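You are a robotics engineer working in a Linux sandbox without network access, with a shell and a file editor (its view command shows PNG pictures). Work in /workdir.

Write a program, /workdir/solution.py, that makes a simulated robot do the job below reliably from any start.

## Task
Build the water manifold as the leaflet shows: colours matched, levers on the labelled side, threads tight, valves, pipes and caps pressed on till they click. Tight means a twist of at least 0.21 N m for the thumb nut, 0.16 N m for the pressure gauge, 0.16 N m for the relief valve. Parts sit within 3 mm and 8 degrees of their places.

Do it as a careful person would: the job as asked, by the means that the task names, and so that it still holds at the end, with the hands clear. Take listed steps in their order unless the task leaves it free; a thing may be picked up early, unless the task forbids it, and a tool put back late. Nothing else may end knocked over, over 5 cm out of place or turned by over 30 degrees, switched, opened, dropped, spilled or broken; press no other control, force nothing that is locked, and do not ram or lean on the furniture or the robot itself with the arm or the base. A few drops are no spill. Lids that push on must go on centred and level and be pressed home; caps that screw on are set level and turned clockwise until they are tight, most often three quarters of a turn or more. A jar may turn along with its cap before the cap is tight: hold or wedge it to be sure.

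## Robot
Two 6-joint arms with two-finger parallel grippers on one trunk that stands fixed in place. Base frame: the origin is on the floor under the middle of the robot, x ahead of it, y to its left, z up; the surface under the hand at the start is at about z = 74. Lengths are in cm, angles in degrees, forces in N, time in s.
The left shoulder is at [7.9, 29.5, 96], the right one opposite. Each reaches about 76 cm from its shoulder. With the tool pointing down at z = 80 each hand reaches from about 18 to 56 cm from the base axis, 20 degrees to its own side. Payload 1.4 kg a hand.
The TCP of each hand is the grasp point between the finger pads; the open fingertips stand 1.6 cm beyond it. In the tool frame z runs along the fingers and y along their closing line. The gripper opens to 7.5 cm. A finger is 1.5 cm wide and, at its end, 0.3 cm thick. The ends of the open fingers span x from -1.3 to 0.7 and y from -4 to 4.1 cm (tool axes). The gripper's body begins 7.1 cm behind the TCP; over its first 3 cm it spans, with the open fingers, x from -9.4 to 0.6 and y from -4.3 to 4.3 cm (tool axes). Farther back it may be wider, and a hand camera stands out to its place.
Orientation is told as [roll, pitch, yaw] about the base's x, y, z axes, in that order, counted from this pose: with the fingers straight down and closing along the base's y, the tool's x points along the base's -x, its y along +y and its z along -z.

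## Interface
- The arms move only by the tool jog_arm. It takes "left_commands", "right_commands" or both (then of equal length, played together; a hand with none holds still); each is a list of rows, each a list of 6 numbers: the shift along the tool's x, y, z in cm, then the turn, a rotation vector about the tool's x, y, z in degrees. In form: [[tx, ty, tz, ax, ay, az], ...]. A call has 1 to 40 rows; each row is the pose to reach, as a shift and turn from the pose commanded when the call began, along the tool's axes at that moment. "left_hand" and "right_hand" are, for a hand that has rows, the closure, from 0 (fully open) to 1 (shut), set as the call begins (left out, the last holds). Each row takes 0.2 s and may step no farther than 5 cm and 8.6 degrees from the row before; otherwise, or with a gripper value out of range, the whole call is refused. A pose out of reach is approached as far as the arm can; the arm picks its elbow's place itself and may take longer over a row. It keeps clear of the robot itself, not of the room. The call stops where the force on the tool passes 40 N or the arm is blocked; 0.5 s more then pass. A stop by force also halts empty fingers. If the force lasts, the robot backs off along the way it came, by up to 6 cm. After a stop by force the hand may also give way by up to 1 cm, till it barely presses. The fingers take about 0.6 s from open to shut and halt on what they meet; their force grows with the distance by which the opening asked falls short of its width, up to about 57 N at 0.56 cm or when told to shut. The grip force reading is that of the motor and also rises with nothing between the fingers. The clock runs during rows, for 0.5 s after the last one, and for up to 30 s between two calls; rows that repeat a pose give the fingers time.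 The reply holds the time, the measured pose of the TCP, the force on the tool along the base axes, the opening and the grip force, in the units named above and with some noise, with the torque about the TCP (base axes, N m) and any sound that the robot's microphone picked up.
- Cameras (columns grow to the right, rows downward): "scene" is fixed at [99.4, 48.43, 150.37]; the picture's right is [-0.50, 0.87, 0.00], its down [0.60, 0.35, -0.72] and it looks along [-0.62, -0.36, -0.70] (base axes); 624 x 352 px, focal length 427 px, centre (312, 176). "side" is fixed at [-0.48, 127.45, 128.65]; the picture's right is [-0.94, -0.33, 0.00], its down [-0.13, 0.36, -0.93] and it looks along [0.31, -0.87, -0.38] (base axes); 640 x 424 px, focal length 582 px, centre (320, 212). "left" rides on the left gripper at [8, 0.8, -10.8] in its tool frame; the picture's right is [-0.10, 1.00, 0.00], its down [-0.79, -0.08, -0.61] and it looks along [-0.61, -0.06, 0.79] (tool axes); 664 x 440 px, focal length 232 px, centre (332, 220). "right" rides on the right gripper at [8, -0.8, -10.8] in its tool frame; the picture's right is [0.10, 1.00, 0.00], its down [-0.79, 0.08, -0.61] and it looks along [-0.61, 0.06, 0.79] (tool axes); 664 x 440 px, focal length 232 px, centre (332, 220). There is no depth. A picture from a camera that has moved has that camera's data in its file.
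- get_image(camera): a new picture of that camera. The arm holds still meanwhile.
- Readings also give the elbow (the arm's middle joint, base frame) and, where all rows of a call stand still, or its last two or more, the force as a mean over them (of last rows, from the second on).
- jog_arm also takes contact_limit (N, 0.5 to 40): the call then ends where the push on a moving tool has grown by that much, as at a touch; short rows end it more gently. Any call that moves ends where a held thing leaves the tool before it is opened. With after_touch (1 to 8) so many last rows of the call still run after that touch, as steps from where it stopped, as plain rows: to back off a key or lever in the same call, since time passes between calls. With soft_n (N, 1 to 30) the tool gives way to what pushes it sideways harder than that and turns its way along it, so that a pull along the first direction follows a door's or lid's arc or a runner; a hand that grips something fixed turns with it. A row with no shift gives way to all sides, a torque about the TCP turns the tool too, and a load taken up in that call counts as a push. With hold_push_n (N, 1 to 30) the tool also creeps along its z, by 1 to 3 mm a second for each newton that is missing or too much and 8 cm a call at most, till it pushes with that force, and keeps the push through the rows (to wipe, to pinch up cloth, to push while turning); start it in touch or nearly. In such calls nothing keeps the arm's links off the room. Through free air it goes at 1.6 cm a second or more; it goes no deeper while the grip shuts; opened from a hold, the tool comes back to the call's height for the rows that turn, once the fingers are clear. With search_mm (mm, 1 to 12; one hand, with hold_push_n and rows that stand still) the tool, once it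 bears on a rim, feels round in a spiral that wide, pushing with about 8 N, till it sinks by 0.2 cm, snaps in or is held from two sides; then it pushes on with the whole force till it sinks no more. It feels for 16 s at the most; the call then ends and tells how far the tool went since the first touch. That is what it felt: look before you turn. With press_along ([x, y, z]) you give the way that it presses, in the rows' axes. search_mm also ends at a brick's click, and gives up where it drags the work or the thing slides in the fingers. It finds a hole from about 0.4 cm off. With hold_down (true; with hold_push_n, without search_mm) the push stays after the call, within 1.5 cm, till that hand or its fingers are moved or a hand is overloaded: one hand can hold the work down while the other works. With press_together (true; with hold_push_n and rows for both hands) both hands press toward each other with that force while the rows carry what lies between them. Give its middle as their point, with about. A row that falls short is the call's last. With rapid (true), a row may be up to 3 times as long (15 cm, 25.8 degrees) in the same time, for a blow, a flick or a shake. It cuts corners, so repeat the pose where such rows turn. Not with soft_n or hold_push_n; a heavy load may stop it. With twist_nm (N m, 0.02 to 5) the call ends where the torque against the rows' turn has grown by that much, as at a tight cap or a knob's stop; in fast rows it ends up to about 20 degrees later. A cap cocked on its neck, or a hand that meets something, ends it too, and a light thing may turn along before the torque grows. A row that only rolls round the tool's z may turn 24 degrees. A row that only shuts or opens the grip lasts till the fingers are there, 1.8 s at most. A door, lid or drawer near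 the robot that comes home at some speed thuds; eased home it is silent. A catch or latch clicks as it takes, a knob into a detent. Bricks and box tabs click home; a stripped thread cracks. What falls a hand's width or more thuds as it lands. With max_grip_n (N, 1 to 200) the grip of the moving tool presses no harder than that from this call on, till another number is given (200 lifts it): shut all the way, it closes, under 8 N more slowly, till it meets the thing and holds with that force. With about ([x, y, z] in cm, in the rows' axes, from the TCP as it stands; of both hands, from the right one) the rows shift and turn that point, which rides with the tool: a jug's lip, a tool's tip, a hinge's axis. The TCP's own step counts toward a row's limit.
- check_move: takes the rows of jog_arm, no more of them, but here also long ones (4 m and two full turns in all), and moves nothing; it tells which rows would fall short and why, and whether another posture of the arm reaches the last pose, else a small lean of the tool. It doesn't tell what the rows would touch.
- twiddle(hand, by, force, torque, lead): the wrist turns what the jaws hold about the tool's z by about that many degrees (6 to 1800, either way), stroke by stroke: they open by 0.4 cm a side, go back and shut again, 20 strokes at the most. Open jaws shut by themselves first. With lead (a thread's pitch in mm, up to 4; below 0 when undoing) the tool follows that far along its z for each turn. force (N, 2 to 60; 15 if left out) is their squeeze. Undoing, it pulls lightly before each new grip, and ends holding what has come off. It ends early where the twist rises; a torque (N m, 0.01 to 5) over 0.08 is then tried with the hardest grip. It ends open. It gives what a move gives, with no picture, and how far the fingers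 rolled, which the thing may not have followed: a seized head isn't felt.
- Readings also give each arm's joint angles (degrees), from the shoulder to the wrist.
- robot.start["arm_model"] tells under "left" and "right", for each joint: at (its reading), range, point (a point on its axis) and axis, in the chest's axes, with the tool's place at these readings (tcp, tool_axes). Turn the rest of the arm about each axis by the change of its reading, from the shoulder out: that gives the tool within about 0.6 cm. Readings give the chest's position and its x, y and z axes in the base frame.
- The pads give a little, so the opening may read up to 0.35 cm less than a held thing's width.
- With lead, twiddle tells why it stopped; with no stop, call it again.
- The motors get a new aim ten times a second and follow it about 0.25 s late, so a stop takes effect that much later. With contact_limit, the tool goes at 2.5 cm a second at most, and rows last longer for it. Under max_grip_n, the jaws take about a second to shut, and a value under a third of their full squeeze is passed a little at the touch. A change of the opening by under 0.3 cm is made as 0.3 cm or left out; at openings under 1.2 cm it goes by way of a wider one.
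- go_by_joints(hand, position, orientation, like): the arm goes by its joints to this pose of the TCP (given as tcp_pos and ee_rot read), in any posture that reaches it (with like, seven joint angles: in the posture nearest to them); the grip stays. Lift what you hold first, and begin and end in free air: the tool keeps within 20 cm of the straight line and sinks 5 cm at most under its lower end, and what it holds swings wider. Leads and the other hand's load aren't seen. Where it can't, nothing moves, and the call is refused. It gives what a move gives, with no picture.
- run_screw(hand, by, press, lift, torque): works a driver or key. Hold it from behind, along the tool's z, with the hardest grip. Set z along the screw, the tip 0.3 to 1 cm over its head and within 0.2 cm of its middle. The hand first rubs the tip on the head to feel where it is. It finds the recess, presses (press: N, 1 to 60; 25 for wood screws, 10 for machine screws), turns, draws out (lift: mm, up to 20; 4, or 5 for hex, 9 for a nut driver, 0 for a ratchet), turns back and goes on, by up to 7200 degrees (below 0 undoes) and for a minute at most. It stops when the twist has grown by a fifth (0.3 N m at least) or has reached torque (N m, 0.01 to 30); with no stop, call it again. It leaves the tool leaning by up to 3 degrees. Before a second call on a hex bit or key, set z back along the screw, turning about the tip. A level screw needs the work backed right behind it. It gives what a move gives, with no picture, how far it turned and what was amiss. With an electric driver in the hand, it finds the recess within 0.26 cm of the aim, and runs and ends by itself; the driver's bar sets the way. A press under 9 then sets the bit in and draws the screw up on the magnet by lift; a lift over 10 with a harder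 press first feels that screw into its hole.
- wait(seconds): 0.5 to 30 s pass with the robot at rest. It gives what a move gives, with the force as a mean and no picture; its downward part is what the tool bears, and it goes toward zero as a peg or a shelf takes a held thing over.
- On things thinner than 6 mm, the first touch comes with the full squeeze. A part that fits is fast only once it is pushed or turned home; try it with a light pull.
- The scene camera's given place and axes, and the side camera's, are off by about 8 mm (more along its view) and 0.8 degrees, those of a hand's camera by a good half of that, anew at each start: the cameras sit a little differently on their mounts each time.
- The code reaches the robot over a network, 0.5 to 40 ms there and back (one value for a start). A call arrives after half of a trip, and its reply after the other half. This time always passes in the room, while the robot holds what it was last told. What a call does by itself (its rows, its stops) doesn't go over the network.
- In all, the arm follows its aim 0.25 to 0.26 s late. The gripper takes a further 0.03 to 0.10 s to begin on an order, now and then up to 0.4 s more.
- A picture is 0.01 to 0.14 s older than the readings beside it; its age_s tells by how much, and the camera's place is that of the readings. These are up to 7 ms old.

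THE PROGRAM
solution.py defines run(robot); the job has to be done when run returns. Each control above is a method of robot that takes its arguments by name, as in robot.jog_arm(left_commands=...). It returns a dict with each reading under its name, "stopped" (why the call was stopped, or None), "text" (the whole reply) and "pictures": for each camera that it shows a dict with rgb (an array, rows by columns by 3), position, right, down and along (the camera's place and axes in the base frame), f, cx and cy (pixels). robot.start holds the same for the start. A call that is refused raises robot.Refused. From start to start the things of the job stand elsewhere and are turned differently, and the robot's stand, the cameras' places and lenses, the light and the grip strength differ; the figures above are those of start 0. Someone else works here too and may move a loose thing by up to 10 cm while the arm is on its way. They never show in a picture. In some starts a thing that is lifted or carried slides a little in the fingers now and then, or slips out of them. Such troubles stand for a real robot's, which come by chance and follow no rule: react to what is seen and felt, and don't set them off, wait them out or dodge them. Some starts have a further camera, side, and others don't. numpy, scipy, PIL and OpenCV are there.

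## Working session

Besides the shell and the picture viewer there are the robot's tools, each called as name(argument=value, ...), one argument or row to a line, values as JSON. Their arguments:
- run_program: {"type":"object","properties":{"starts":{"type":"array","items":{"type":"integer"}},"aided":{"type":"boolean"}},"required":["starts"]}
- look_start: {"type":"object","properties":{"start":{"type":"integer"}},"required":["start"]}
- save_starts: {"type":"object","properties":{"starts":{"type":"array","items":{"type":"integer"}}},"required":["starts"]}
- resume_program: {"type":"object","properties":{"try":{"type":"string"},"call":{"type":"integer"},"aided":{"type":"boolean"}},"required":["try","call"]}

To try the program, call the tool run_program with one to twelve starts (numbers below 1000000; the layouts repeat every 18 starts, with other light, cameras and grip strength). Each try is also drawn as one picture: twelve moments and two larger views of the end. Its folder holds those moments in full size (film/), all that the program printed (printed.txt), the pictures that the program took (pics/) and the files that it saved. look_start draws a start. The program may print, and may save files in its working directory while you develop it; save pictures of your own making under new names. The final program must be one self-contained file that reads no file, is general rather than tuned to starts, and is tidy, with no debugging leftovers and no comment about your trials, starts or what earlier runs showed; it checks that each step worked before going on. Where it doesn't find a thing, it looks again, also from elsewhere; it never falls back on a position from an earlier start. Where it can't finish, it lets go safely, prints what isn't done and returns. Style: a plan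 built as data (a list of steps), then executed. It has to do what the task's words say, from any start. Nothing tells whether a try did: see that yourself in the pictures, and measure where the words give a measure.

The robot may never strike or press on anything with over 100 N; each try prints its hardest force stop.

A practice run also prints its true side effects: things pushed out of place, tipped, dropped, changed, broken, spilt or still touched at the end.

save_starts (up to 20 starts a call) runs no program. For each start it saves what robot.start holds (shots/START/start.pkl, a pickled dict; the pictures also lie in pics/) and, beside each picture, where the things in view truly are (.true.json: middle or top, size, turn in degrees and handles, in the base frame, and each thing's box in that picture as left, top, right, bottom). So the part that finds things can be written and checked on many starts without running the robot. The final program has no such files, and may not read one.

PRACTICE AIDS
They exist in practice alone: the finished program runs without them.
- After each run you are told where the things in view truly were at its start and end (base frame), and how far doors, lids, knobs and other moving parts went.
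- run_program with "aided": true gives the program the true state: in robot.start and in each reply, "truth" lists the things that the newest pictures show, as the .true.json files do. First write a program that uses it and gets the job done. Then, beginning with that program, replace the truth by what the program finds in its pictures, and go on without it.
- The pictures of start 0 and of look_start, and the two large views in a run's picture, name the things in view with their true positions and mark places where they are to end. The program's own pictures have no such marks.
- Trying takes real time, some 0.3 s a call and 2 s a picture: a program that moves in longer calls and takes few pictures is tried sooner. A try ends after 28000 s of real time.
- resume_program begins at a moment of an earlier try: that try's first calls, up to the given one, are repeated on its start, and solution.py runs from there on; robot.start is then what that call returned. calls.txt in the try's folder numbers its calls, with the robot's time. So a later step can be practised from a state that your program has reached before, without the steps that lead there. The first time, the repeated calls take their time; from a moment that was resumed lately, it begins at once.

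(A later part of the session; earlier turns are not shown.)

```bash
cd /workdir && cat src/60_world.py src/70_plan.py
```

```text
# ---------------------------------------------------------------- calibration on the fingers and the plate

def table_map(shot, image, height, origin, shape, cell):
    """An image's values on a level grid; rows run along x, columns along y. Unseen cells are NaN."""
    xs, ys = np.meshgrid(*(origin[k] + cell * np.arange(shape[k]) for k in (0, 1)), indexing="ij")
    points = np.dstack([xs, ys, np.full(shape, height)])
    return np.where(shot.shows(points), shot.sample(image, shot.project(points)), np.nan)


def search_plate(shot):
    """The plate's rough pose from one picture, or None."""
    origin, cell = np.array([10.0, -50.0]), 0.5
    grey = np.nan_to_num(table_map(shot, shot.odds(GREY), TABLE + PLATE_TOP, origin, (120, 200), cell) - 0.5)
    xs, ys = np.meshgrid(*[cell * np.arange(-42, 43)] * 2, indexing="ij")
    best = (0.3, None)
    for yaw in np.arange(-90, 90, 3) * DEG:
        across, along = xs * math.cos(yaw) + ys * math.sin(yaw), ys * math.cos(yaw) - xs * math.sin(yaw)
        out = np.maximum(abs(across) - PLATE_WIDTH / 2, abs(along) - PLATE_LENGTH / 2)
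        kernel = (out < 0) / (out < 0).sum() - ((out > 0) & (out < 2)) / ((out > 0) & (out < 2)).sum()
        score = cv2.filter2D(grey, -1, kernel, borderType=cv2.BORDER_CONSTANT)
        if score.max() > best[0]:
            cells = np.array(np.unravel_index(score.argmax(), score.shape))
            best = (score.max(), pose([*(origin + cell * cells), TABLE], turn(yaw * Z)))
    return best[1]


def sight_plate(arm, shot, plate, others=(), guess=None):
    """Corrects a picture's pose by the plate's edges. Gives the fit, or None if they are not where they should be."""
    spread = arm.calibration.uncertainty(shot.told[0], shot.camera)
    doubt = 4 * math.sqrt(np.trace(spread[:3, :3]) + np.trace(spread[3:, 3:]) / 400) * shot.focal
    reaches = [reach for reach in (25, 16, 10, 6) if reach < doubt] + [6, 4, 2.5, 1.5]
    spread = carried(4 * spread, shot.origin, plate[:3, 3])
    fit = refine([shot], PLATE, plate if guess is None else guess, spread, others, reaches, spacing=5)
    if fit.hits < 30 or fit.share < 0.5:
        return None
    change = carried(np.linalg.inv(fit.information + 1e-3 * np.eye(6)), fit.frame[:3, 3], shot.origin)
    shot.camera = plate @ inverse(fit.frame) @ shot.camera
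    fit.information = np.linalg.inv(change)
    return fit


def sight_fingers(arm, shots):
    """Finds the camera's true place on the hand from the outline of the open fingers."""
    solids = [Solid(apply(frame, solid.corners), BLACK)
              for _, frame in hand_bodies(arm.width)[:2] for solid in FINGER[:2]]
    hilts = [(FINGER[2:], frame) for _, frame in hand_bodies(arm.width)[:2]]
    views = [copy.copy(shot) for shot in shots]
    for view in views:
        view.camera, view.hand = arm.told_lens, []
    points, _, normals, _, _ = outline(views[0], solids, np.eye(4), hilts, 3.0)
    normals, points = normals[points[:, 0] > -1.5], points[points[:, 0] > -1.5]
    light = np.mean([np.log(cv2.GaussianBlur(view.rgb[..., 0].astype(np.float32), (0, 0), 1) + 10) for view in views], 0)
    best = (-np.inf, None)
    for depth in np.arange(-2.4, 2.5, 0.15):
        shifts = (lattice(0.08, 25) + depth * Z) @ arm.told_lens[:3, :3].T
        pixels = views[0].project(points + shifts[:, None])
        outer, inner = (Shot.sample(light, pixels + side * normals) for side in (2, -2))
        scores = np.clip(outer - inner, -0.2, 0.6).mean(1)
        if scores.max() > best[0]:
            best = (scores.max(), shifts[scores.argmax()])
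    shift = best[1]
    spread = carried(spreads(0.3, 0.3, 0.4, 0.4), arm.told_lens[:3, 3], np.zeros(3))
    fit = refine(views, solids, pose(shift), spread, hilts, (8, 6, 4, 2.5, 1.5))
    log('fingers', round(fit.share, 2), tw(np.eye(4), fit.frame))
    if fit.share < 0.4:
        raise Trouble(f"the {arm.side} camera does not show its fingers clearly")
    arm.lens = inverse(fit.frame) @ arm.told_lens
    return fit


def plate_information(shot, plate, rim):
    """About how much these points of the plate's rim would tell of the camera's pose."""
    pixels = shot.project(rim)
    ends = abs(apply(inverse(plate), rim)[:, 1]) > PLATE_LENGTH / 2 - 0.1
    slopes = []
    for axis, use in ((plate[:3, 1], np.ones(len(rim), bool)), (plate[:3, 0], ends)):
        normals = unit((shot.project(rim + 0.1 * axis) - pixels) @ [[0, -1], [1, 0]])
        slopes.append(edge_misses(pose(shot.origin), shot, (rim - shot.origin)[use], pixels[use], normals[use])[1])
    slopes = np.vstack(slopes)
    return 4 * slopes.T @ slopes


def telling_view(arm, plate, shot, random):
    """The pose, among many that show the plate well, that adds most to the arm's calibration."""
    count = 1500
    targets = apply(plate, np.c_[random.uniform(-4, 4, count), random.uniform(-10, 10, count), np.zeros(count)])
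    tools, rays = arm.aimed(targets, random.uniform(19, 30, count), random.uniform(-100, 100, count) * DEG,
                            random.uniform(-40, 15, count) * DEG, random.uniform(-30, 30, count) * DEG, -20 * DEG)
    joints = arm.solve(tools)
    rim = apply(plate, [(x * PLATE_WIDTH / 2, y * PLATE_LENGTH / 2, PLATE_TOP)
                        for x in (-1, 1) for y in np.linspace(-1, 1, 8)])
    view, costs = copy.copy(shot), np.full(count, 50.0)
    for k in np.flatnonzero((arm.chain.margin(joints) > 4 * DEG) & (rays[:, 2] < -0.8))[:150]:
        view.camera = tools[k] @ arm.lens
        seen = view.shows(rim)
        if seen.sum() >= 11 and seen[[0, 7, 8, 15]].sum() >= 3:
            spread = arm.calibration.uncertainty(joints[k], view.camera)
            gain = spread @ plate_information(view, plate, rim[seen])
            costs[k] = -np.linalg.slogdet(np.eye(6) + gain)[1]
    return arm.first_free(tools, costs)


def calibrate(arm, scene, views=9):
    """Looks at the plate from many postures till the arm knows where its camera and fingers are."""
    random, shots = np.random.default_rng(0), []
    for x, y, yaw in [(27, 12, -10), (24, 20, 0), (30, 0, -20), (32, 25, -30), (22, 5, 10)]:
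        arm.travel(tool_pose((x, y * arm.sign, 96), yaw * arm.sign * DEG, -10 * DEG))
        shots.append(arm.look())
        guess = search_plate(shots[-1])
        fit = None if guess is None else refine(shots[-1:], PLATE, guess, spreads(3, 3, 2, 1.5), (), (16, 10, 6, 3), 5)
        if fit and fit.share > 0.5:
            break
    else:
        raise Trouble("the mounting plate is nowhere to be seen")
    if scene.plate is None:
        scene.plate = pose([*fit.frame[:2, 3], TABLE], about(Z, heading(fit.frame)))
        scene.leaflet = leaflet_at(scene.plate @ pose(15.5 * X), 10)
    for _ in range(2 * views):
        shot = shots[-1]
        fit = sight_plate(arm, shot, scene.plate, guess=search_plate(shot) if len(arm.calibration.views) < 3 else None)
        if fit:
            arm.calibration.learn(shot.told, shot.camera, fit.information)
            scene.trunk = arm.calibration.foot
        if len(arm.calibration.views) >= views:
            return sight_fingers(arm, shots)
        arm.travel(telling_view(arm, scene.plate, shot, random))
        shots.append(arm.look())
    raise Trouble(f"the {arm.side} camera could not be calibrated on the plate")


def place_trunk(arms, scene):
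    """Puts the robot's own body into the scene, between the two arms' feet."""
    told = np.array([arm.chain.points[0] for arm in arms])
    true = np.array([apply(arm.calibration.foot, arm.chain.points[0]) for arm in arms])
    rotation = about(Z, angle_about(Z, told[0] - told[1], true[0] - true[1]))
    scene.trunk = pose((true.mean(0) - rotation @ told.mean(0)) * [1, 1, 0], rotation)


def park(arm):
    """Takes the hand out of the way, high up at the arm's own side."""
    place = arm.calibration.foot @ tool_pose((27, 42 * arm.sign, 98), 20 * arm.sign * DEG)
    if size(twist_between(arm.tool, place)) > 3:
        arm.travel(place, None if arm.held else OPEN)


# ---------------------------------------------------------------- keeping track of the table

def well_shown(shot, scene, places):
    """Which places of the table a picture shows from near enough and from above."""
    towards = places - shot.origin
    distance = np.linalg.norm(towards, axis=1)
    good = shot.shows(places) & shot.shows(places + 4 * Z) & (distance < 36) & (towards[:, 2] < -0.62 * distance)
    blocked = cast([(TRUNK, scene.trunk), *scene.leaflet], shot.origin, unit(towards[good] + 2 * Z))[0]
    good[good] = blocked > distance[good]
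    return good


def scan(arm, scene, places, random, times=2, most=9):
    """Takes pictures till nearly all places have been shown so many times."""
    needs, shots = np.full(len(places), float(times)), []
    view = arm.look()
    while len(shots) < most and needs.sum() > 0.015 * len(places):
        count = 1200
        targets = random.choice(places, count, p=needs / needs.sum())
        tools, _ = arm.aimed(targets, random.uniform(22, 30, count), random.uniform(-110, 110, count) * DEG,
                             random.uniform(-40, 20, count) * DEG, random.uniform(-25, 25, count) * DEG)
        gains = np.zeros(count)
        for k in np.flatnonzero((arm.margin(tools) > 4 * DEG) & (tools[:, 2, 3] > TABLE + 11))[:160]:
            view.camera = tools[k] @ arm.lens
            gains[k] = needs ** 2 @ well_shown(view, scene, places)
        if gains.max() < 0.01 * len(places):
            break
        arm.travel(arm.first_free(tools, -10 * gains / gains.max()), OPEN)
        shots.append(arm.look())
        needs = np.maximum(needs - well_shown(shots[-1], scene, places), 0)
    return shots


def table_places(scene):
    """Places on the table, all round the plate, at which loose parts may lie."""
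    places = apply(scene.plate, np.c_[tuple(combinations(np.arange(-22, 19, 2.0), np.arange(-56, 57, 2.0), [0]))])
    (stand,), foot = scene.leaflet[0]
    behind = stand.distance(apply(inverse(foot), places + Z)) < 0
    return places[~behind & (apply(inverse(scene.trunk), places)[:, 0] > 14)]


def leaflet_at(frame, spare):
    """The room that the leaflet's stand takes behind the middle of its foot edge, with some to spare."""
    half = LEAFLET_WIDTH / 2 + spare
    return [([Solid([(LEAFLET_SLOPE * z + depth, y, z) for z in (0, LEAFLET_HEIGHT + spare) for y in (-half, half)
                     for depth in (-min(spare, 3.5), 25)], WHITE)], frame)]


def search_leaflet(shots, scene):
    """The pose of the leaflet's foot edge, where the table's wood ends behind the plate; None if it is not seen."""
    cell, shape = 0.5, (70, 170)
    origin = scene.plate[:2, 3] + [0, -42]
    maps = np.array([table_map(shot, shot.odds(WOOD), TABLE, origin, shape, cell) - 0.5 for shot in shots])
    wood = np.nansum(maps, 0) / (np.isfinite(maps).sum(0) + 0.5)
    xs, ys = np.meshgrid(*[cell * np.arange(-52, 53)] * 2, indexing="ij")
    best = (0.4, None)
    for yaw in heading(scene.plate) + np.arange(-20, 21) * DEG:
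        across = xs * math.cos(yaw) + ys * math.sin(yaw)
        out = np.maximum(-across, abs(ys * math.cos(yaw) - xs * math.sin(yaw)) - LEAFLET_WIDTH / 2)
        inside, around = (out < 0) & (across < 2), (out > 0) & (out < 2) & (across < 2)
        score = cv2.filter2D(wood, -1, around / around.sum() - inside / inside.sum(), borderType=cv2.BORDER_CONSTANT)
        if score.max() > best[0]:
            cells = np.array(np.unravel_index(score.argmax(), score.shape))
            best = (score.max(), pose([*(origin + cell * cells), TABLE], about(Z, yaw)))
    log('leaflet', round(best[0], 2), None if best[1] is None else tw(np.eye(4), inverse(scene.plate) @ best[1]))
    return best[1]


def search_tray(shots, scene, side):
    """The pose of the tray on one side of the plate, from the shade along its rim; None if there is none."""
    cell, shape = 0.25, (220, 240)
    origin = scene.plate[:2, 3] + [-30, 35 * side - 30]
    ridges = []
    for shot in shots:
        light = np.log(cv2.GaussianBlur(shot.rgb[..., 0].astype(np.float32), (0, 0), 0.8) + 10)
        flat = table_map(shot, light, TABLE + 0.6, origin, shape, cell)
        ridges.append([np.clip(ndimage.uniform_filter1d(np.nan_to_num(flat), 9, axis) - flat, 0, 0.15)
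                       + 0 * ndimage.correlate1d(flat, np.ones(9), axis) for axis in (0, 1)])
    ridges = np.nansum(ridges, 0) / (np.isfinite(ridges).sum(0) + 0.5)
    xs, ys = np.meshgrid(*[cell * np.arange(-72, 73)] * 2, indexing="ij")
    best = (0.025, None)
    for yaw in heading(scene.plate) + np.arange(-12, 12.5, 1.5) * DEG:
        across = abs(xs * math.cos(yaw) + ys * math.sin(yaw)) - TRAY_LENGTH / 2 + 0.25
        along = abs(ys * math.cos(yaw) - xs * math.sin(yaw)) - TRAY_WIDTH / 2 + 0.25
        kernels = [np.exp(-(a / 0.45) ** 2) * (b < 0) for a, b in ((across, along), (along, across))]
        score = sum(cv2.filter2D(ridge, -1, kernel / kernel.sum() / 2, borderType=cv2.BORDER_CONSTANT)
                    for ridge, kernel in zip(ridges, kernels))
        if score.max() > best[0]:
            cells = np.array(np.unravel_index(score.argmax(), score.shape))
            best = (score.max(), pose([*(origin + cell * cells), TABLE], about(Z, yaw)))
    return best[1]


# ---------------------------------------------------------------- choosing arms, grasps and stops on the way

TIP_CORNERS = np.array([(0.65, 0, FINGERTIP), (-0.72, 0, FINGERTIP)])
LOWEST = hand_balls(4.0)[ConvexHull(hand_balls(4.0)[:, :3]).vertices]


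@dataclass(eq=False)
class Grasp:
    """A pose of the tool in a part's axes, with the opening on the part and the one that clears it."""
    frame: np.ndarray
    width: float
    span: float
    cost: float


@functools.cache
def grasps_of(kind):
    """The grasps in which nothing but the finger pads touches the part."""
    found, skin = [], np.vstack([solid.skin(0.25) for solid in kind.solids])
    skin = skin if kind.keyed else np.vstack([skin, apply(SPINS[2], skin)])
    for grip in kind.grips:
        leans = [0] if grip.endwise else range(-grip.lean, grip.lean + 1, 5)
        for spin, lean, roll in itertools.product(grip.turns, leans, (90, -90) if grip.endwise else [0]):
            frame = tool_pose((0, 0, grip.height), spin * DEG, lean * DEG, roll * DEG)
            sideways = frame[:3, 1] * np.sign(frame[0, 1]) * grip.offset
            frame = shifted(frame, sideways - frame[:3, 2] * (FINGERTIP - grip.depth) - frame[:3, 0] * PAD_MIDDLE)
            if abs(lean) > 40:
                inward = unit(frame[:3, 2] * [1, 1, 0])
                frame = shifted(frame, -inward * max((apply(frame, TIP_CORNERS) @ inward).max() - grip.depth - 0.1, 0))
            points = apply(inverse(frame), skin)
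            points[:, 1] = abs(points[:, 1])
            beyond = points[points[:, 1] > grip.width / 2 + grip.bulge] - Y * grip.width / 2
            if all((solid.distance(beyond + shift * X) > 0).all() for solid in FINGER_ROOM for shift in (-0.2, 0.2)):
                found.append(Grasp(frame, grip.width, grip.width if kind is BAR else 2 * points[:, 1].max(), grip.cost))
    return found


def stances(kind, frame):
    """All poses in which a part looks the same as in this one."""
    return frame[..., None, :, :] @ (SPINS[:1] if kind.keyed else SPINS)


def reach_costs(arm, tools, rises):
    """About what it costs the arm to stand at these heights over each pose; infinite where it cannot."""
    costs = np.full(tools.shape[:-2], np.inf, np.float32)
    likely = (abs(tools[..., 2, 1]) < 0.2) & (tools[..., 2, 2] < 0.2)
    lowest = (tools[likely][:, 2, :3] @ LOWEST[:, :3].T - LOWEST[:, 3]).min(-1) + tools[likely][:, 2, 3]
    likely[likely] = lowest > TABLE + 0.1
    if likely.any():
        tools = tools[likely]
        usual = arm.solve(arm.calibration.foot @ tool_pose((42, 12 * arm.sign, 79), pitch=-15 * DEG))
        links = inverse(arm.calibration.arm_error(usual)) @ tools @ inverse(arm.link_to_tool)
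        joints = np.array([arm.chain.backward(shifted(links, rise * Z)) for rise in rises])
        margin = arm.chain.margin(joints).min(0)
        costs[likely] = np.where(margin > 3.5 * DEG, 2 * np.exp(-margin / (5 * DEG))
                                 + leaning(tools) ** 2 + 6 * abs(tools[:, 2, 1])
                                 + 0.08 * np.nan_to_num(joints[0, :, 5]) ** 2, np.inf)
    return costs


def room(arm, tool, width, obstacles, rise):
    """The hand's least gap on the way straight up from a pose; below zero if it touches there or cannot reach."""
    joints = arm.solve(shifted(tool, [0 * Z, rise * Z]))
    if arm.chain.margin(joints).min() < 3 * DEG:
        return -1.0
    spheres = arm.balls_at(joints[0], width)
    if obstacles.gap(spheres, 0.1) < 0.08:
        return -1.0
    return obstacles.gap(np.vstack([spheres + [0, 0, up, 0] for up in np.arange(0.7, rise + 0.7, 0.8)]), 1.0)


@dataclass
class Carry:
    """One carry of a part, or a mere shove with open fingers. The poses are the part's, turned as the grasp needs it."""
    arm: Arm
    grasp: Grasp
    start: np.ndarray
    end: np.ndarray
    final: bool = False
    shove: bool = False


def free_spots(arms, scene, part):
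    """A few places on the bare table at which a part may be set down: before the plate, and near each arm."""
    spots = apply(scene.plate, np.c_[tuple(combinations(np.arange(-20, 10, 1.5), np.arange(-54, 55, 1.5), [0]))])
    spots[:, 2] = scene.floor(spots)
    obstacles, radius = scene.obstacles(part), part.kind.reach + 1.2
    ring = turned(about(Z, np.arange(16) * math.pi / 8), X * radius)
    around = np.vstack([balls(np.vstack([ring, ring * 0.65, ring * 0.3]) + 0.7 * Z, 0.3), [[0, 0, radius + 2, radius]]])
    wishes = [apply(scene.plate, (x, y, 0)) for x, y in [(-11, 0), (-11, 9), (-11, -9), (-16, 0)]]
    wishes += [apply(arm.calibration.foot, (x, y * arm.sign, TABLE)) for arm in arms for x, y in [(30, 8), (38, 30)]]
    chosen = []
    for wish in wishes:
        for spot in spots[np.argsort(np.linalg.norm(spots - wish, axis=1))[:150]]:
            if all(size(spot - other) > 3.5 for other in chosen) and obstacles.gap(around + [*spot, 0], 0.4) > 0.3:
                chosen.append(spot)
                break
    return chosen


def free_stops(arms, scene, part):
    """Poses in which a part may be set down on its way."""
    kind = part.kind
    if kind is BAR:
        return [part.frame]
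    frames = [pose(rotation=about(Z, yaw * DEG)) @ rest for rest in kind.rests
              for yaw in (range(0, 360, 20) if kind.keyed or abs(rest[2, 2]) < 0.99 else [0])]
    return [shifted(frame, spot) for spot in free_spots(arms, scene, part) for frame in frames]


def topples(kind, frames):
    """What it costs that a part might fall over from a stop."""
    return 2.0 * (frames[..., 2, 2] > 0.9) * (kind in PIPES.values())


def plan_stop(arms, scene, arm):
    """Where the arm can set down the part that it holds, as it holds it."""
    part, obstacles = arm.held, scene.obstacles(arm.held)
    poses = stances(part.kind, np.array(free_stops(arms, scene, part))).reshape(-1, 4, 4)
    tools = poses @ inverse(arm.hold)
    costs = reach_costs(arm, tools, [0, 5]) + topples(part.kind, poses)
    for k in np.argsort(costs)[:min(np.isfinite(costs).sum(), 200)]:
        if room(arm, tools[k], min(arm.width + 1, OPEN), obstacles, 5.0) > 0.2:
            return poses[k]
    raise Trouble(f"the {arm.side} arm finds no place to set the {part.kind.name} down")


def plan_shove(arms, scene, part):
    """How to push a part that is hemmed in out into the open, with the fingertips over the trays' rim."""
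    kind, obstacles, starts = part.kind, scene.obstacles(part), stances(part.kind, part.frame)
    core = balls(apply(part.frame, Z * np.linspace(0.5, kind.height - 0.5, 6)[:, None]), 0.4)
    options = [(cost + grasp.cost, arm, grasp, start) for arm in arms for grasp in grasps_of(kind)
               for cost, start in zip(reach_costs(arm, starts @ grasp.frame, [0, 5]), starts) if cost < np.inf]
    for (_, arm, grasp, start), far in itertools.product(sorted(options, key=lambda option: option[0]), (3.5, -3.5)):
        tool, width = start @ grasp.frame, min(grasp.span + 0.8, OPEN)
        push = far * unit(tool[:3, 1] * [1, 1, 0])
        raised = shifted(tool, Z * max(TABLE + TRAY_RIM + 0.25 - apply(tool, TIP_CORNERS)[:, 2].min(), 0))
        if (all(obstacles.gap(core + [*share * push, 0]) > 0 for share in (0.2, 0.4, 0.7, 1))
                and all(room(arm, shifted(raised, share * push), width, obstacles, 4.0) > 0.1 for share in (0, 0.5, 1))):
            return Carry(arm, Grasp(inverse(start) @ raised, grasp.width, grasp.span, 0.0), start, shifted(start, push),
                         shove=True)
    raise Trouble(f"no hand can get at the {kind.name}")


def plan_carry(arms, scene, part, goal, joint, shunned):
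    """The first carry on the cheapest way that brings a part to its goal, by way of stops on the table if need be.

    At the goal the hand needs the room and the strength that the joint asks. Grasps like the shunned carries' cost more.
    """
    kind, obstacles, rise, stroke = part.kind, scene.obstacles(part), joint.rise + 1.5, joint.spins
    grasps = grasps_of(kind)
    frames, extra = np.array([grasp.frame for grasp in grasps]), np.float32([grasp.cost for grasp in grasps])

    def priced(poses, rises):
        tools = stances(kind, np.array(poses))[:, None] @ frames[:, None]
        return np.stack([reach_costs(arm, tools, rises) + extra[:, None] / 2 for arm in arms], 1)

    poses = [part.frame, goal]
    costs = np.vstack([priced([part.frame], [0, 5]), priced([goal], [0, 3 if part.mounted else rise])])
    costs[1] = np.mean([np.roll(costs[1], -k, -1) for k in range(stroke + 1)], 0) * 2
    costs[1] += [np.nan_to_num(joint.strain(arm, stances(kind, goal) @ frames[:, None], goal[:3, 3])) for arm in arms]
    for carry in shunned:
        for node, frame in enumerate((carry.start, carry.end)):
            tools = stances(kind, poses[node]) @ frames[:, None]
            alike = np.einsum("...ij,ij", tools[..., :3, :3], (frame @ carry.grasp.frame)[:3, :3]) > 2.8
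            costs[node, arms.index(carry.arm)] += 0.8 * alike
    checked = set()

    def holds(node, side, grasp):
        """Puts the hand's room into a grasp's cost at a place. Gives whether the cost stays as it was."""
        entry = (node, side, grasp, costs[node, side, grasp].argmin())
        if entry in checked:
            return True
        checked.add(entry)
        tools = stances(kind, poses[node])[(entry[3] + np.arange(stroke + 1 if node == 1 else 1)) % 24] @ frames[grasp]
        width, gap = min(grasps[grasp].span + (0.5 if node == 1 else 0.8), OPEN), 1.0
        for tool, height in zip(tools, [rise if node == 1 else 5.0] + [0.5] * stroke):
            gap = min(gap, room(arms[side], tool, width, obstacles, height)) if gap > 0 else gap
        costs[entry] += np.inf if gap < 0.08 else 2 * (1 - gap) ** 2
        return gap >= 1

    for hops, limit in [(1, np.inf)] if part.mounted else [(1, 5.0), (5, np.inf)]:
        if hops > 1:
            poses += free_stops(arms, scene, part)
            costs = np.vstack([costs, *[priced([stop], [2.5]) + np.float32(topples(kind, stop)) for stop in poses[2:]]])
        least = costs.min(-1).reshape(len(poses), -1)
        for _ in range(4000):
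            total, way = cheapest_way(least, hops)
            if not total < limit:
                break
            entries = [(node, *divmod(link, len(grasps))) for a, link, b in way for node in (a, b)]
            if all([holds(*entry) for entry in entries]):
                (_, side, grasp), (node, _, _) = entries[:2]
                start, end = (stances(kind, poses[k])[costs[k, side, grasp].argmin()] for k in (0, node))
                return Carry(arms[side], grasps[grasp], start, end, node == 1)
            for node, side, grasp in entries:
                least[node, side * len(grasps) + grasp] = costs[node, side, grasp].min()
        log_plan(costs, hops, len(checked))
    if not part.mounted and np.isfinite(costs[1]).any():
        return plan_shove(arms, scene, part)
    raise Trouble(f"no arm can bring the {kind.name} to its place")


def cheapest_way(costs, hops):
    """The cheapest chain of (place, grasp, place) from place 0 to place 1, given each grasp's cost at each place."""
    reached, trail, best = np.r_[0.0, np.full(len(costs) - 1, np.inf)], [], (np.inf, [])
    while len(trail) < hops and reached.min() < best[0]:
        taken = reached[:, None] + costs
        put = taken.min(0) + costs
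        trail.append((taken.argmin(0), put.argmin(1)))
        reached = put.min(1)
        if reached[1] < best[0]:
            way, node = [], 1
            for sources, links in trail[::-1]:
                way.insert(0, (sources[links[node]], links[node], node))
                node = way[0][0]
            best = (reached[1], way)
        reached[:2] = np.inf
        reached += 3.0
    return best
```

```bash
cd /workdir && cat src/80_skills.py src/85_joints.py
```

```text
# ---------------------------------------------------------------- picking up and putting down

PINCH = np.array([PAD_MIDDLE, 0, FINGERTIP - 0.7])


class Gone(Trouble):
    """A part is not where it was thought to be."""


def standoff(arm, tool, width, least):
    """The lowest pose above this one, and at least so far above it, that is well clear of everything."""
    obstacles = arm.scene.obstacles(arm.held)
    poses = shifted(tool, Z * (least + np.arange(-2.1, 9, 0.7)[:, None]))
    joints = arm.solve(poses)
    gaps = [arm.gap_at(each, obstacles, width) if arm.chain.margin(each) > 2 * DEG else -9 for each in joints]
    return poses[np.argmax(np.minimum(gaps, CLEAR) - 0.5 * (poses[:, 2, 3] < tool[2, 3] + least - 0.1)
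                           * (tool[2, 3] + least + 3 - poses[:, 2, 3]))]


def opening_for(arm, span, tool, part):
    """An opening that leaves about as much room beside a part as beside its neighbours."""
    margins, obstacles = np.array([0.25, 0.4, 0.6, 0.9, 1.3]), arm.scene.obstacles(part)
    widths = np.minimum(span + 2 * margins, OPEN)
    gaps = [room(arm, tool, width, obstacles, 4.0) for width in widths]
    return widths[np.argmax(np.minimum(gaps, margins) + 0.1 * margins)]


def headroom(part, tool):
    """How far the tool must rise from a grasp for its fingertips to be over the part."""
    return apply(part.frame, part.kind.skin)[:, 2].max() + 0.6 - apply(tool, Z * FINGERTIP)[2]


def reach_down(arm, part, grasp):
    """Looks at a part closely and puts the open fingers round it."""
    scene, name = arm.scene, part.kind.name
    above = headroom(part, part.frame @ grasp.frame)
    arm.travel(standoff(arm, part.frame @ grasp.frame, OPEN, above + 2.0), OPEN)
    shots = [arm.look()]
    seen = track(shots, scene, part)
    if seen is None:
        shots = [arm.look_at(part.centre, 20)]
        seen = track(shots, scene, part)
        arm.travel(standoff(arm, part.frame @ grasp.frame, OPEN, above + 2.0))
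    debug(shots[-1], [part.body], part.centre, 'hover')
    if seen is False:
        raise Gone(f"the {name} is not where it was")
    if not part.mounted and second_thought(shots[-1], scene, part):
        raise Trouble(f"the {name} looks different from near")
    for other in scene.parts:
        if other is not part and not other.mounted and size(other.centre - part.centre) < 12:
            track(shots, scene, other, 1.0)
    width = opening_for(arm, grasp.span, part.frame @ grasp.frame, part)
    arm.check(arm.line(shifted(part.frame @ grasp.frame, above * Z), width=width))
    arm.settle(shifted(part.frame @ grasp.frame, above * Z), 0.12, 0.3)
    shots.append(arm.look())
    if not (track(shots, scene, part, 0.5) or seen and track(shots[1:], scene, part) is not False):
        raise Gone(f"the {name} is not where it was")
    tool = part.frame @ grasp.frame
    arm.check(arm.shift(tool[:3, 3] - arm.tool[:3, 3], 0.7))
    arm.settle(tool, 0.08, 0.08, 8)
    log('  down', tw(arm.tool, tool), 'open', round(width, 2), force(arm))
    if size(twist_between(arm.tool, tool)[3:]) > 0.4:
        raise Trouble(f"the fingers do not get down to the {name}")


def take_hold(arm, part, grasp):
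    """Shuts the fingers on the part that is between them."""
    tool = part.frame @ grasp.frame
    arm.play([arm.command] * 3, 0.0)
    log('  shut', arm.width, grasp.width, tw(arm.tool, tool))
    if abs(arm.width - grasp.width) > 0.5:
        raise Trouble(f"the fingers did not shut on the {part.kind.name} as they should")
    slip = twist_between(pose(PINCH), inverse(arm.tool) @ tool @ pose(PINCH)) * [0, 1, 0, 1, 0, 1]
    arm.held, arm.held_width = part, arm.width
    arm.hold = nudged(pose(PINCH), slip) @ pose(-PINCH) @ inverse(grasp.frame)


def sight_held(arm, shot):
    """Corrects the pose of the held part in the hand, in case it has slid."""
    view, kind = copy.copy(shot), arm.held.kind
    view.camera = arm.lens

    def fit_from(hold, slide):
        spread = np.diag([0.8 * DEG, 10 * slide * DEG, 0.8 * DEG, slide, 0.04, slide]) ** 2
        spread[:3, :3] += np.outer(hold[:3, 2], hold[:3, 2]) * ((6 if kind in VALVES.values() else 1) * DEG) ** 2
        return refine([view], kind.solids, hold, carried(spread, PINCH, hold[:3, 3]), (), (6, 4, 2.5, 1.5))

    shifts = lattice(0.2, 7)[:, [0, 2, 1]]
    holds = swing(about(Y, np.arange(-40, 41, 5) * DEG), PINCH) @ arm.hold
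    scores = np.array([likeness(view, kind, hold, view.open, shifts)[0] for hold in holds])
    scores -= 0.1 * dot(shifts, shifts) + 0.1 * abs(np.linspace(-1, 1, len(holds)))[:, None]
    best, shift = np.unravel_index(scores.argmax(), scores.shape)
    slid = turn_lever(view, kind, shifted(holds[best], shifts[shift]), view.open)
    fit, other = fit_from(arm.hold, 0.1), fit_from(slid, 0.25)
    log('  held', fit.hits, round(fit.share, 2), tw(arm.hold, fit.frame), '| other', other.hits, tw(arm.hold, other.frame), arm.width)
    if other.hits > 1.15 * fit.hits + 3:
        fit = other
    debug(view, [(kind.solids, fit.frame)], apply(fit.frame, kind.middle), 'held') if fit is other or fit.share < .5 else 0
    if fit.share > 0.25:
        arm.hold = fit.frame


def lift(arm):
    """Raises the held part clear of what it stood on, and out from under the robot's beam."""
    under = BEAM_FRONT + 1.5 - apply(inverse(arm.scene.trunk) @ arm.load, arm.held.kind.skin)[:, 0].min()
    arm.check(arm.shift(2.5 * Z + max(under, 0) * X, 0.6))
    arm.check(arm.line(standoff(arm, arm.tool, arm.width, 2.1), 1.0))
    sight_held(arm, arm.look())


class Descent:
    """Lets a held part down to its seat under a light push, told by how far the command leads the soft arm."""

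    def __init__(self, arm, seat, rise):
        self.arm, self.seat, self.rise, self.free = arm, seat, rise, arm.lead + 0.5
        self.sag = np.nan_to_num(arm.chain.backward(arm.command) - arm.joints)

    @property
    def height(self):
        return self.arm.load[2, 3] - self.seat[2, 3]

    @property
    def push(self):
        return self.arm.lead - self.free

    def approach(self):
        """Goes down till the part touches or enters its mate."""
        for _ in range(10):
            before = self.height
            self.step(np.zeros(3), -0.3)
            if self.height > self.rise + 0.1 and self.height < before - 0.1:
                self.free = self.arm.lead
                self.sag = np.nan_to_num(self.arm.chain.backward(self.arm.command) - self.arm.joints)
            if self.push > 0.5 or self.height < self.rise - 0.1:
                break

    def step(self, offset, up, hop=0.0):
        arm = self.arm
        miss = twist_between(arm.load, shifted(self.seat, offset))
        aim = shifted(arm.command, [*np.clip(0.8 * miss[3:5], -0.25, 0.25), up])
        arm.check(arm.play([shifted(aim, hop * Z), aim] if hop else [aim]))
        log('    step', offset[:2], tw(self.seat, arm.load), 'push', round(self.push, 2), force(arm), truth(arm))

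    def feel_in(self, entry, push=0.7):
        """Sets the part down at place after place along a spiral till it sinks in. Gives whether it did."""
        angles = np.sqrt(4 * math.pi * np.r_[0, 0, 0, np.arange(50)])
        for angle in angles:
            if self.height < self.rise - entry:
                return True
            offset = 0.085 * angle / (2 * math.pi) * np.array([math.cos(angle), math.sin(angle), 0])
            self.step(offset, max(self.push - push, -0.4), 0.6 * (angle > 0))
        return False

    def sink(self, push):
        """Lets the part down as far as it goes, without pressing it sideways."""
        for _ in range(14):
            arm, before = self.arm, self.height
            aside = (arm.told - arm.command)[:2, 3]
            arm.check(arm.shift([*0.5 * aside, self.push - min(max(before, 0) + 0.6, push)], 0.5))
            log('    sink', tw(self.seat, arm.load), 'push', round(self.push, 2), force(arm), truth(arm))
            if before - self.height < 0.06 and size(aside) < 0.3:
                break


def let_go(arm):
    """Takes the push off, opens the fingers and lifts them clear."""
    part, width = arm.held, arm.width
    arm.play([arm.told] * 2)
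    part.frame, arm.held = arm.load, None
    span = max(width, 0 if part.kind is BAR else 2 * abs(apply(arm.hold, part.kind.skin)[:, 1]).max())
    arm.play([arm.command] * 2, opening_for(arm, span, arm.tool, part))
    arm.check(arm.shift(Z * (headroom(part, arm.tool) + 1.0), 0.8))


def set_down(arm, place):
    """Puts the held part down on the table."""
    part = arm.held
    arm.travel(standoff(arm, place @ inverse(arm.hold), arm.width, 2.1))
    sight_held(arm, arm.look())
    arm.check(arm.line(shifted(place, 0.9 * Z) @ inverse(arm.hold)))
    arm.settle(shifted(place, 0.9 * Z) @ inverse(arm.hold), 0.2, 0.25, 8)
    descent = Descent(arm, place, 0.0)
    descent.approach()
    descent.sink(0.5)
    let_go(arm)
    part.frame = shifted(place, (part.frame - place)[:3, 3] * [1, 1, 0])


# ---------------------------------------------------------------- the mounting plate and what is on it

def sight_mount(arm, shot, skip=None):
    """Fits the plate, with all that is mounted on it, to a picture."""
    scene = arm.scene
    solids = PLATE + STUDS + [Solid(apply(inverse(scene.plate) @ part.frame, solid.corners), solid.colour)
                              for part in scene.parts if part.mounted and part not in (skip, arm.held)
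                              for solid in part.kind.solids]
    spread = carried(9 * arm.calibration.uncertainty(shot.told[0], shot.camera), shot.origin, scene.plate[:3, 3])
    others = [(arm.held.kind.solids, shot.camera @ inverse(arm.lens) @ arm.hold)] if arm.held else []
    others += [skip.body] if skip else []
    return refine([shot], solids, scene.plate, spread + spreads(0.1, 0.1, 0.1, 0.1), others, (8, 5, 3, 2, 1.5), 4.0)


def find_plate(arm):
    """Looks for the plate afresh, as it may have been moved."""
    scene = arm.scene
    for along in ((0.4, 0, -1), (0.3, -0.5, -1), (0.3, 0.5, -1)):
        shot = arm.look_at(scene.plate[:3, 3], 30, unit(np.array(along)))
        for guess in (scene.plate, search_plate(shot)):
            if guess is not None:
                others = [(part.kind.solids, guess @ inverse(scene.plate) @ part.frame)
                          for part in scene.parts if part.mounted]
                fit = refine([shot], PLATE, guess, spreads(0.3, 3, 0.7, 0.15), others, (8, 5, 3, 2, 1.5), 4.0)
                log('  plate', fit.hits, round(fit.share, 2), tw(scene.plate, fit.frame))
                if fit.hits > 30 and fit.share > 0.55:
                    scene.move_plate(pose([*fit.frame[:2, 3], TABLE], about(Z, heading(fit.frame))))
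                    return
    raise Trouble("the mounting plate is not to be seen")


def present(arm, place, rise):
    """Brings the held part right over its mate. The place is told in the plate's axes. Gives the seat's pose."""
    scene = arm.scene
    for fresh in (False, True):
        if fresh:
            find_plate(arm)
        arm.travel(standoff(arm, shifted(scene.plate @ place, Z * rise) @ inverse(arm.hold), arm.width, 2.1))
        for close in (False, True):
            shot = arm.look()
            sight_held(arm, shot)
            fit = sight_mount(arm, shot)
            seat = fit.frame @ place
            log('  mount', fit.hits, fit.total, tw(scene.plate @ place, seat))
            debug(shot, [(PLATE + STUDS, fit.frame), (arm.held.kind.solids, arm.load)] + [(p.kind.solids, fit.frame @ inverse(arm.scene.plate) @ p.frame) for p in arm.scene.parts if p.mounted], shifted(seat, Z * rise)[:3, 3], 'mount') if close else 0
            if not fresh and (fit.share < 0.4 < fit.total / 100 or size((seat - scene.plate @ place)[:2, 3]) > 0.6):
                break
            tool = shifted(seat, Z * (rise + 0.9)) @ inverse(arm.hold)
            if not close:
                arm.check(arm.line(tool, 1.0))
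            arm.settle(tool, 0.06 if close else 0.15, 0.25)
        else:
            return seat


def inspect(arm, part, place):
    """Measures a part that was just let go on its mate. Gives its twist from its place, or None if it is not there."""
    scene, kind = arm.scene, part.kind
    for again in (False, True):
        shot = arm.look_at(part.centre, 16, unit(np.array([0.7, 0, -1]))) if again else arm.look()
        mount = sight_mount(arm, shot, part)
        shot.camera = scene.plate @ inverse(mount.frame) @ shot.camera
        seat = scene.plate @ place
        spread = spreads(0.3, 0.3, 0.1, 0.3) if kind is BAR else spreads(2, 6 if kind.keyed else 0.01, 0.06, 0.3)
        mask = clear_view(shot, scene, part)
        fits = [refine([shot], kind.solids, turn_lever(shot, kind, shifted(seat, up * Z), mask), spread,
                       scene.bodies(part), (4, 2.5, 1.5)) for up in (0, 0.5, 1.0)]
        fit = max(fits, key=lambda each: each.hits - 3 * (each is not fits[0]))
        log('  inspect', [each.hits for each in fits], fit.total, tw(seat, fit.frame), 'mount', mount.hits, mount.total, truth(arm, kind))
        debug(shot, [(kind.solids, fit.frame)], part.centre, 'inspect')
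        if fit.hits > 12 and fit.share > 0.4:
            part.frame = fit.frame
            return twist_between(seat, fit.frame)
    return None


def read_labels(arm, bar):
    """The colours of the labels under the bar's ports."""
    patch = np.c_[tuple(combinations([-1.3], np.linspace(-1, 1, 7), [1.5, 1.7, 1.9]))]
    odds = np.zeros((len(PORTS), len(LABELLED)))
    for aside in (0, 0.4, -0.4):
        shot = arm.look_at(bar.centre, 19, unit(bar.frame[:3, :3] @ [1, aside, -0.9]))
        shot.camera = arm.scene.plate @ inverse(sight_mount(arm, shot).frame) @ shot.camera
        for k, port in enumerate(PORTS):
            points = apply(bar.frame, patch + Y * port)
            odds[k] += [np.mean(shot.odds_at(colour, shot.project(points)) * shot.shows(points))
                        for colour in LABELLED.values()]
        ports, colours = linear_sum_assignment(-odds)
        log('  labels', odds.round(1).tolist())
        if np.sort(odds[ports, colours])[1] > 0.5:
            return [list(LABELLED)[colour] for colour in colours]
    raise Trouble("the labels on the bar cannot be read")


# ---------------------------------------------------------------- making parts fast

@dataclass
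class Loose:
    """A part that slides down over a stud and lies there.

    Its foot meets its mate at the rise above its seat, and it has found its way once it is lower by the entry.
    """
    rise: float
    entry: float
    spins = 0
    felt = False

    def strain(self, arm, tools, point):
        """What it costs the arm to make the part fast from each of these poses."""
        return np.zeros(tools.shape[:-2])

    def fasten(self, arm, descent, fresh):
        """Gives whether the part is fast. One that is fresh on its mate may be left for a better grasp."""
        descent.sink(1.1)
        return descent.height < 0.4


@dataclass
class Threaded(Loose):
    """A part that is screwed down, stroke by stroke, till it takes a twist in N m. The pace is the turn of a row."""
    pitch: float
    turns: float
    twist: float
    pace: float
    spins = 3
    felt = True

    def strain(self, arm, tools, point):
        return 4.5 * np.clip((leaning(tools) - 22 * DEG) / (20 * DEG), 0, 1)

    def fasten(self, arm, descent, fresh):
        descent.sink(0.8)
        if fresh and leaning(arm.tool) > 45 * DEG:
            return False
        screw, stops = Screw(arm, self, descent.height), 0
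        while screw.turned < 2 * math.pi * (self.turns + 3) and stops < 8:
            stopped_at = screw.stroke()
            screw.regrip()
            if stopped_at is not None:
                if screw.tighten():
                    return True
                stops += 1
                screw.last = max(stopped_at - 6 * DEG, screw.first + 35 * DEG)
                screw.regrip()
        return False


class Screw:
    """Turns the held part clockwise about its own upright axis, however the hand leans."""

    def __init__(self, arm, thread, height):
        self.arm, self.thread, self.height = arm, thread, max(height, 0.0)
        self.axis = arm.load[:3, 3]
        self.home = pose(self.axis, about(Z, heading(arm.load))) @ inverse(arm.hold)
        self.turned, self.angle, self.trim, self.frictions = 0.0, 0.0, 0.0, [0.08]
        _, self.first, self.last, self.opening = max(self.strokes(margin) for margin in (0.85, 0.65, 0.5))
        log('  screw from', round(self.first / DEG), 'to', round(self.last / DEG), 'opening', round(self.opening, 2), 'height', round(self.height, 2))

    def strokes(self, margin):
        """The worth, the ends and the opening of the longest stroke with the fingers so far from the part."""
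        arm, angles = self.arm, np.arange(-50, 101, 5) * DEG
        obstacles, opening = arm.scene.obstacles(arm.held), arm.width + 2 * margin
        joints = arm.solve(shifted(self.tool(angles), -self.height * Z))
        free = np.array([arm.chain.margin(each) > 2 * DEG and obstacles.gap(arm.balls_at(each, opening), 0.3) > 0.2
                         for each in joints])
        runs, middle = ndimage.label(free)[0], abs(angles - 20 * DEG).argmin()
        if not free[middle]:
            return -margin, 5 * DEG, 40 * DEG, opening
        first, last = angles[runs == runs[middle]][[0, -1]]
        return (last - first) * margin ** 0.3, min(first, last - 35 * DEG), last, opening

    def tool(self, angle):
        sunk = min(self.thread.pitch * self.turned / (2 * math.pi), self.height)
        return shifted(swing(about(Z, -angle), self.axis) @ self.home, -sunk * Z)

    def turn_to(self, angle, pace=8 * DEG, width=None, **options):
        """Turns the hand; where the fingers are to move, it waits for them first."""
        arm = self.arm
        angles = np.linspace(self.angle, angle, int(abs(angle - self.angle) / pace) + 2)
        joints = arm.solve(shifted(self.tool(angles), self.trim * Z))
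        if not np.isfinite(joints).all():
            raise Trouble(f"the {arm.side} arm cannot turn the {arm.held.kind.name}")
        poses = list(arm.chain.forward(joints)[0])
        reply = arm.play(poses[1:] if width is None else [arm.command, *poses], width, **options)
        self.angle = -twist_between(self.home, arm.tool)[2] if reply["stopped"] else angle
        if arm.emptied:
            raise Trouble(f"the fingers lost the {arm.held.kind.name}")
        return reply

    def stroke(self):
        """Shuts the fingers and turns. Gives the angle at which a twist has stopped that, if one has."""
        start = self.angle
        reply = self.turn_to(self.last, self.thread.pace, 0.0, twist_nm=self.thread.twist + 0.09)
        self.turned += max(self.angle - start, 0)
        log('    stroke', round(self.turned / DEG), tw(self.tool(self.angle), self.arm.tool), self.arm.moment, self.arm.width, force(self.arm), reply["stopped"] and round(self.angle / DEG), truth(self.arm))
        if reply["stopped"]:
            return self.angle
        self.frictions.append(min(abs(self.arm.moment[2]), 0.2))
        return None

    def regrip(self):
        """Opens the fingers and turns them back to where the strokes begin."""
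        self.turn_to(self.first, width=self.opening)
        self.trim = np.clip(self.trim + 0.6 * (self.tool(self.first) - self.arm.tool)[2, 3], -0.6, 0.6)

    def tighten(self):
        """Shuts the fingers and turns on in small steps. Gives whether it is the part itself that bears the twist."""
        twists, friction = [0.0, 0.0], np.median(self.frictions)
        self.turn_to(self.first, width=0.0)
        while self.angle < self.first + 25 * DEG and min(twists[-2:]) < self.thread.twist + 0.15:
            self.turn_to(self.angle + (1.5 if twists[-1] > 0.1 else 2.5) * DEG)
            twists.append(self.arm.moment[2] - friction)
        self.turned += self.angle - self.first
        log('    tighten', np.array(twists[2:]), 'friction', friction, tw(self.tool(self.angle), self.arm.tool), truth(self.arm))
        return min(twists[-2:]) > self.thread.twist + 0.07


@dataclass
class Snapped(Loose):
    """A part that is pressed on till it clicks."""
    felt = True

    def strain(self, arm, tools, point):
        most = arm.chain.most_push(arm.solve(tools), apply(inverse(arm.calibration.foot), point))
        return 4.5 * np.clip((40 - most) / 20, 0, 1) ** 1.5

    def fasten(self, arm, descent, fresh):
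        descent.sink(0.8)
        part, press, push = arm.held, Press(arm, descent), 3.0
        log('  most push', round(press.most))
        if fresh and press.most < 18:
            return part.clicked
        while not part.clicked and push < press.most:
            push = min(push + 2.5, press.most)
            if press.bear(push)["stopped"]:
                return part.clicked
        for push in (min(push + 2, press.most), 0.6 * push, 0.25 * push, 0):
            if press.bear(push)["stopped"]:
                break
        return part.clicked


class Press:
    """Pushes the held part straight down. The soft joints are each set ahead by what their share of the push needs."""

    def __init__(self, arm, descent):
        self.arm, self.descent, self.trim, self.bend = arm, descent, np.zeros(3), np.zeros(6)
        self.upright = pose(arm.load[:3, 3], about(Z, heading(arm.load)))
        self.point = apply(inverse(arm.calibration.foot), arm.load[:3, 3])
        self.most = min(arm.chain.most_push(arm.joints, self.point), 42.0)

    @property
    def actual(self):
        """The part's pose, allowing for the bend that the motors do not tell."""
        return self.arm.tool_at(self.arm.joints - self.bend) @ self.arm.hold

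    def bear(self, push):
        arm, actual = self.arm, self.actual
        self.upright[2, 3] = actual[2, 3]
        self.trim = 0.85 * self.trim + np.clip(0.5 * twist_between(actual, self.upright)[:3], -DEG, DEG)
        torques = push * arm.chain.levers(arm.joints, self.point)
        self.bend = 0.62 * arm.calibration.give * torques
        joints = arm.reach(nudged(self.upright, np.r_[self.trim, 0, 0, 0]) @ inverse(arm.hold))
        joints = joints + self.descent.sag + self.bend + torques / Chain.STIFFNESS
        reply = arm.play(arm.path(arm.chain.forward(joints)[0], 2.0))
        log('    press', round(push), tw(self.descent.seat, self.actual), 'trim', self.trim / DEG, force(arm), arm.moment, reply["stopped"], heard(reply), truth(arm))
        if arm.emptied:
            raise Trouble(f"the fingers lost the {arm.held.kind.name}")
        return reply
```

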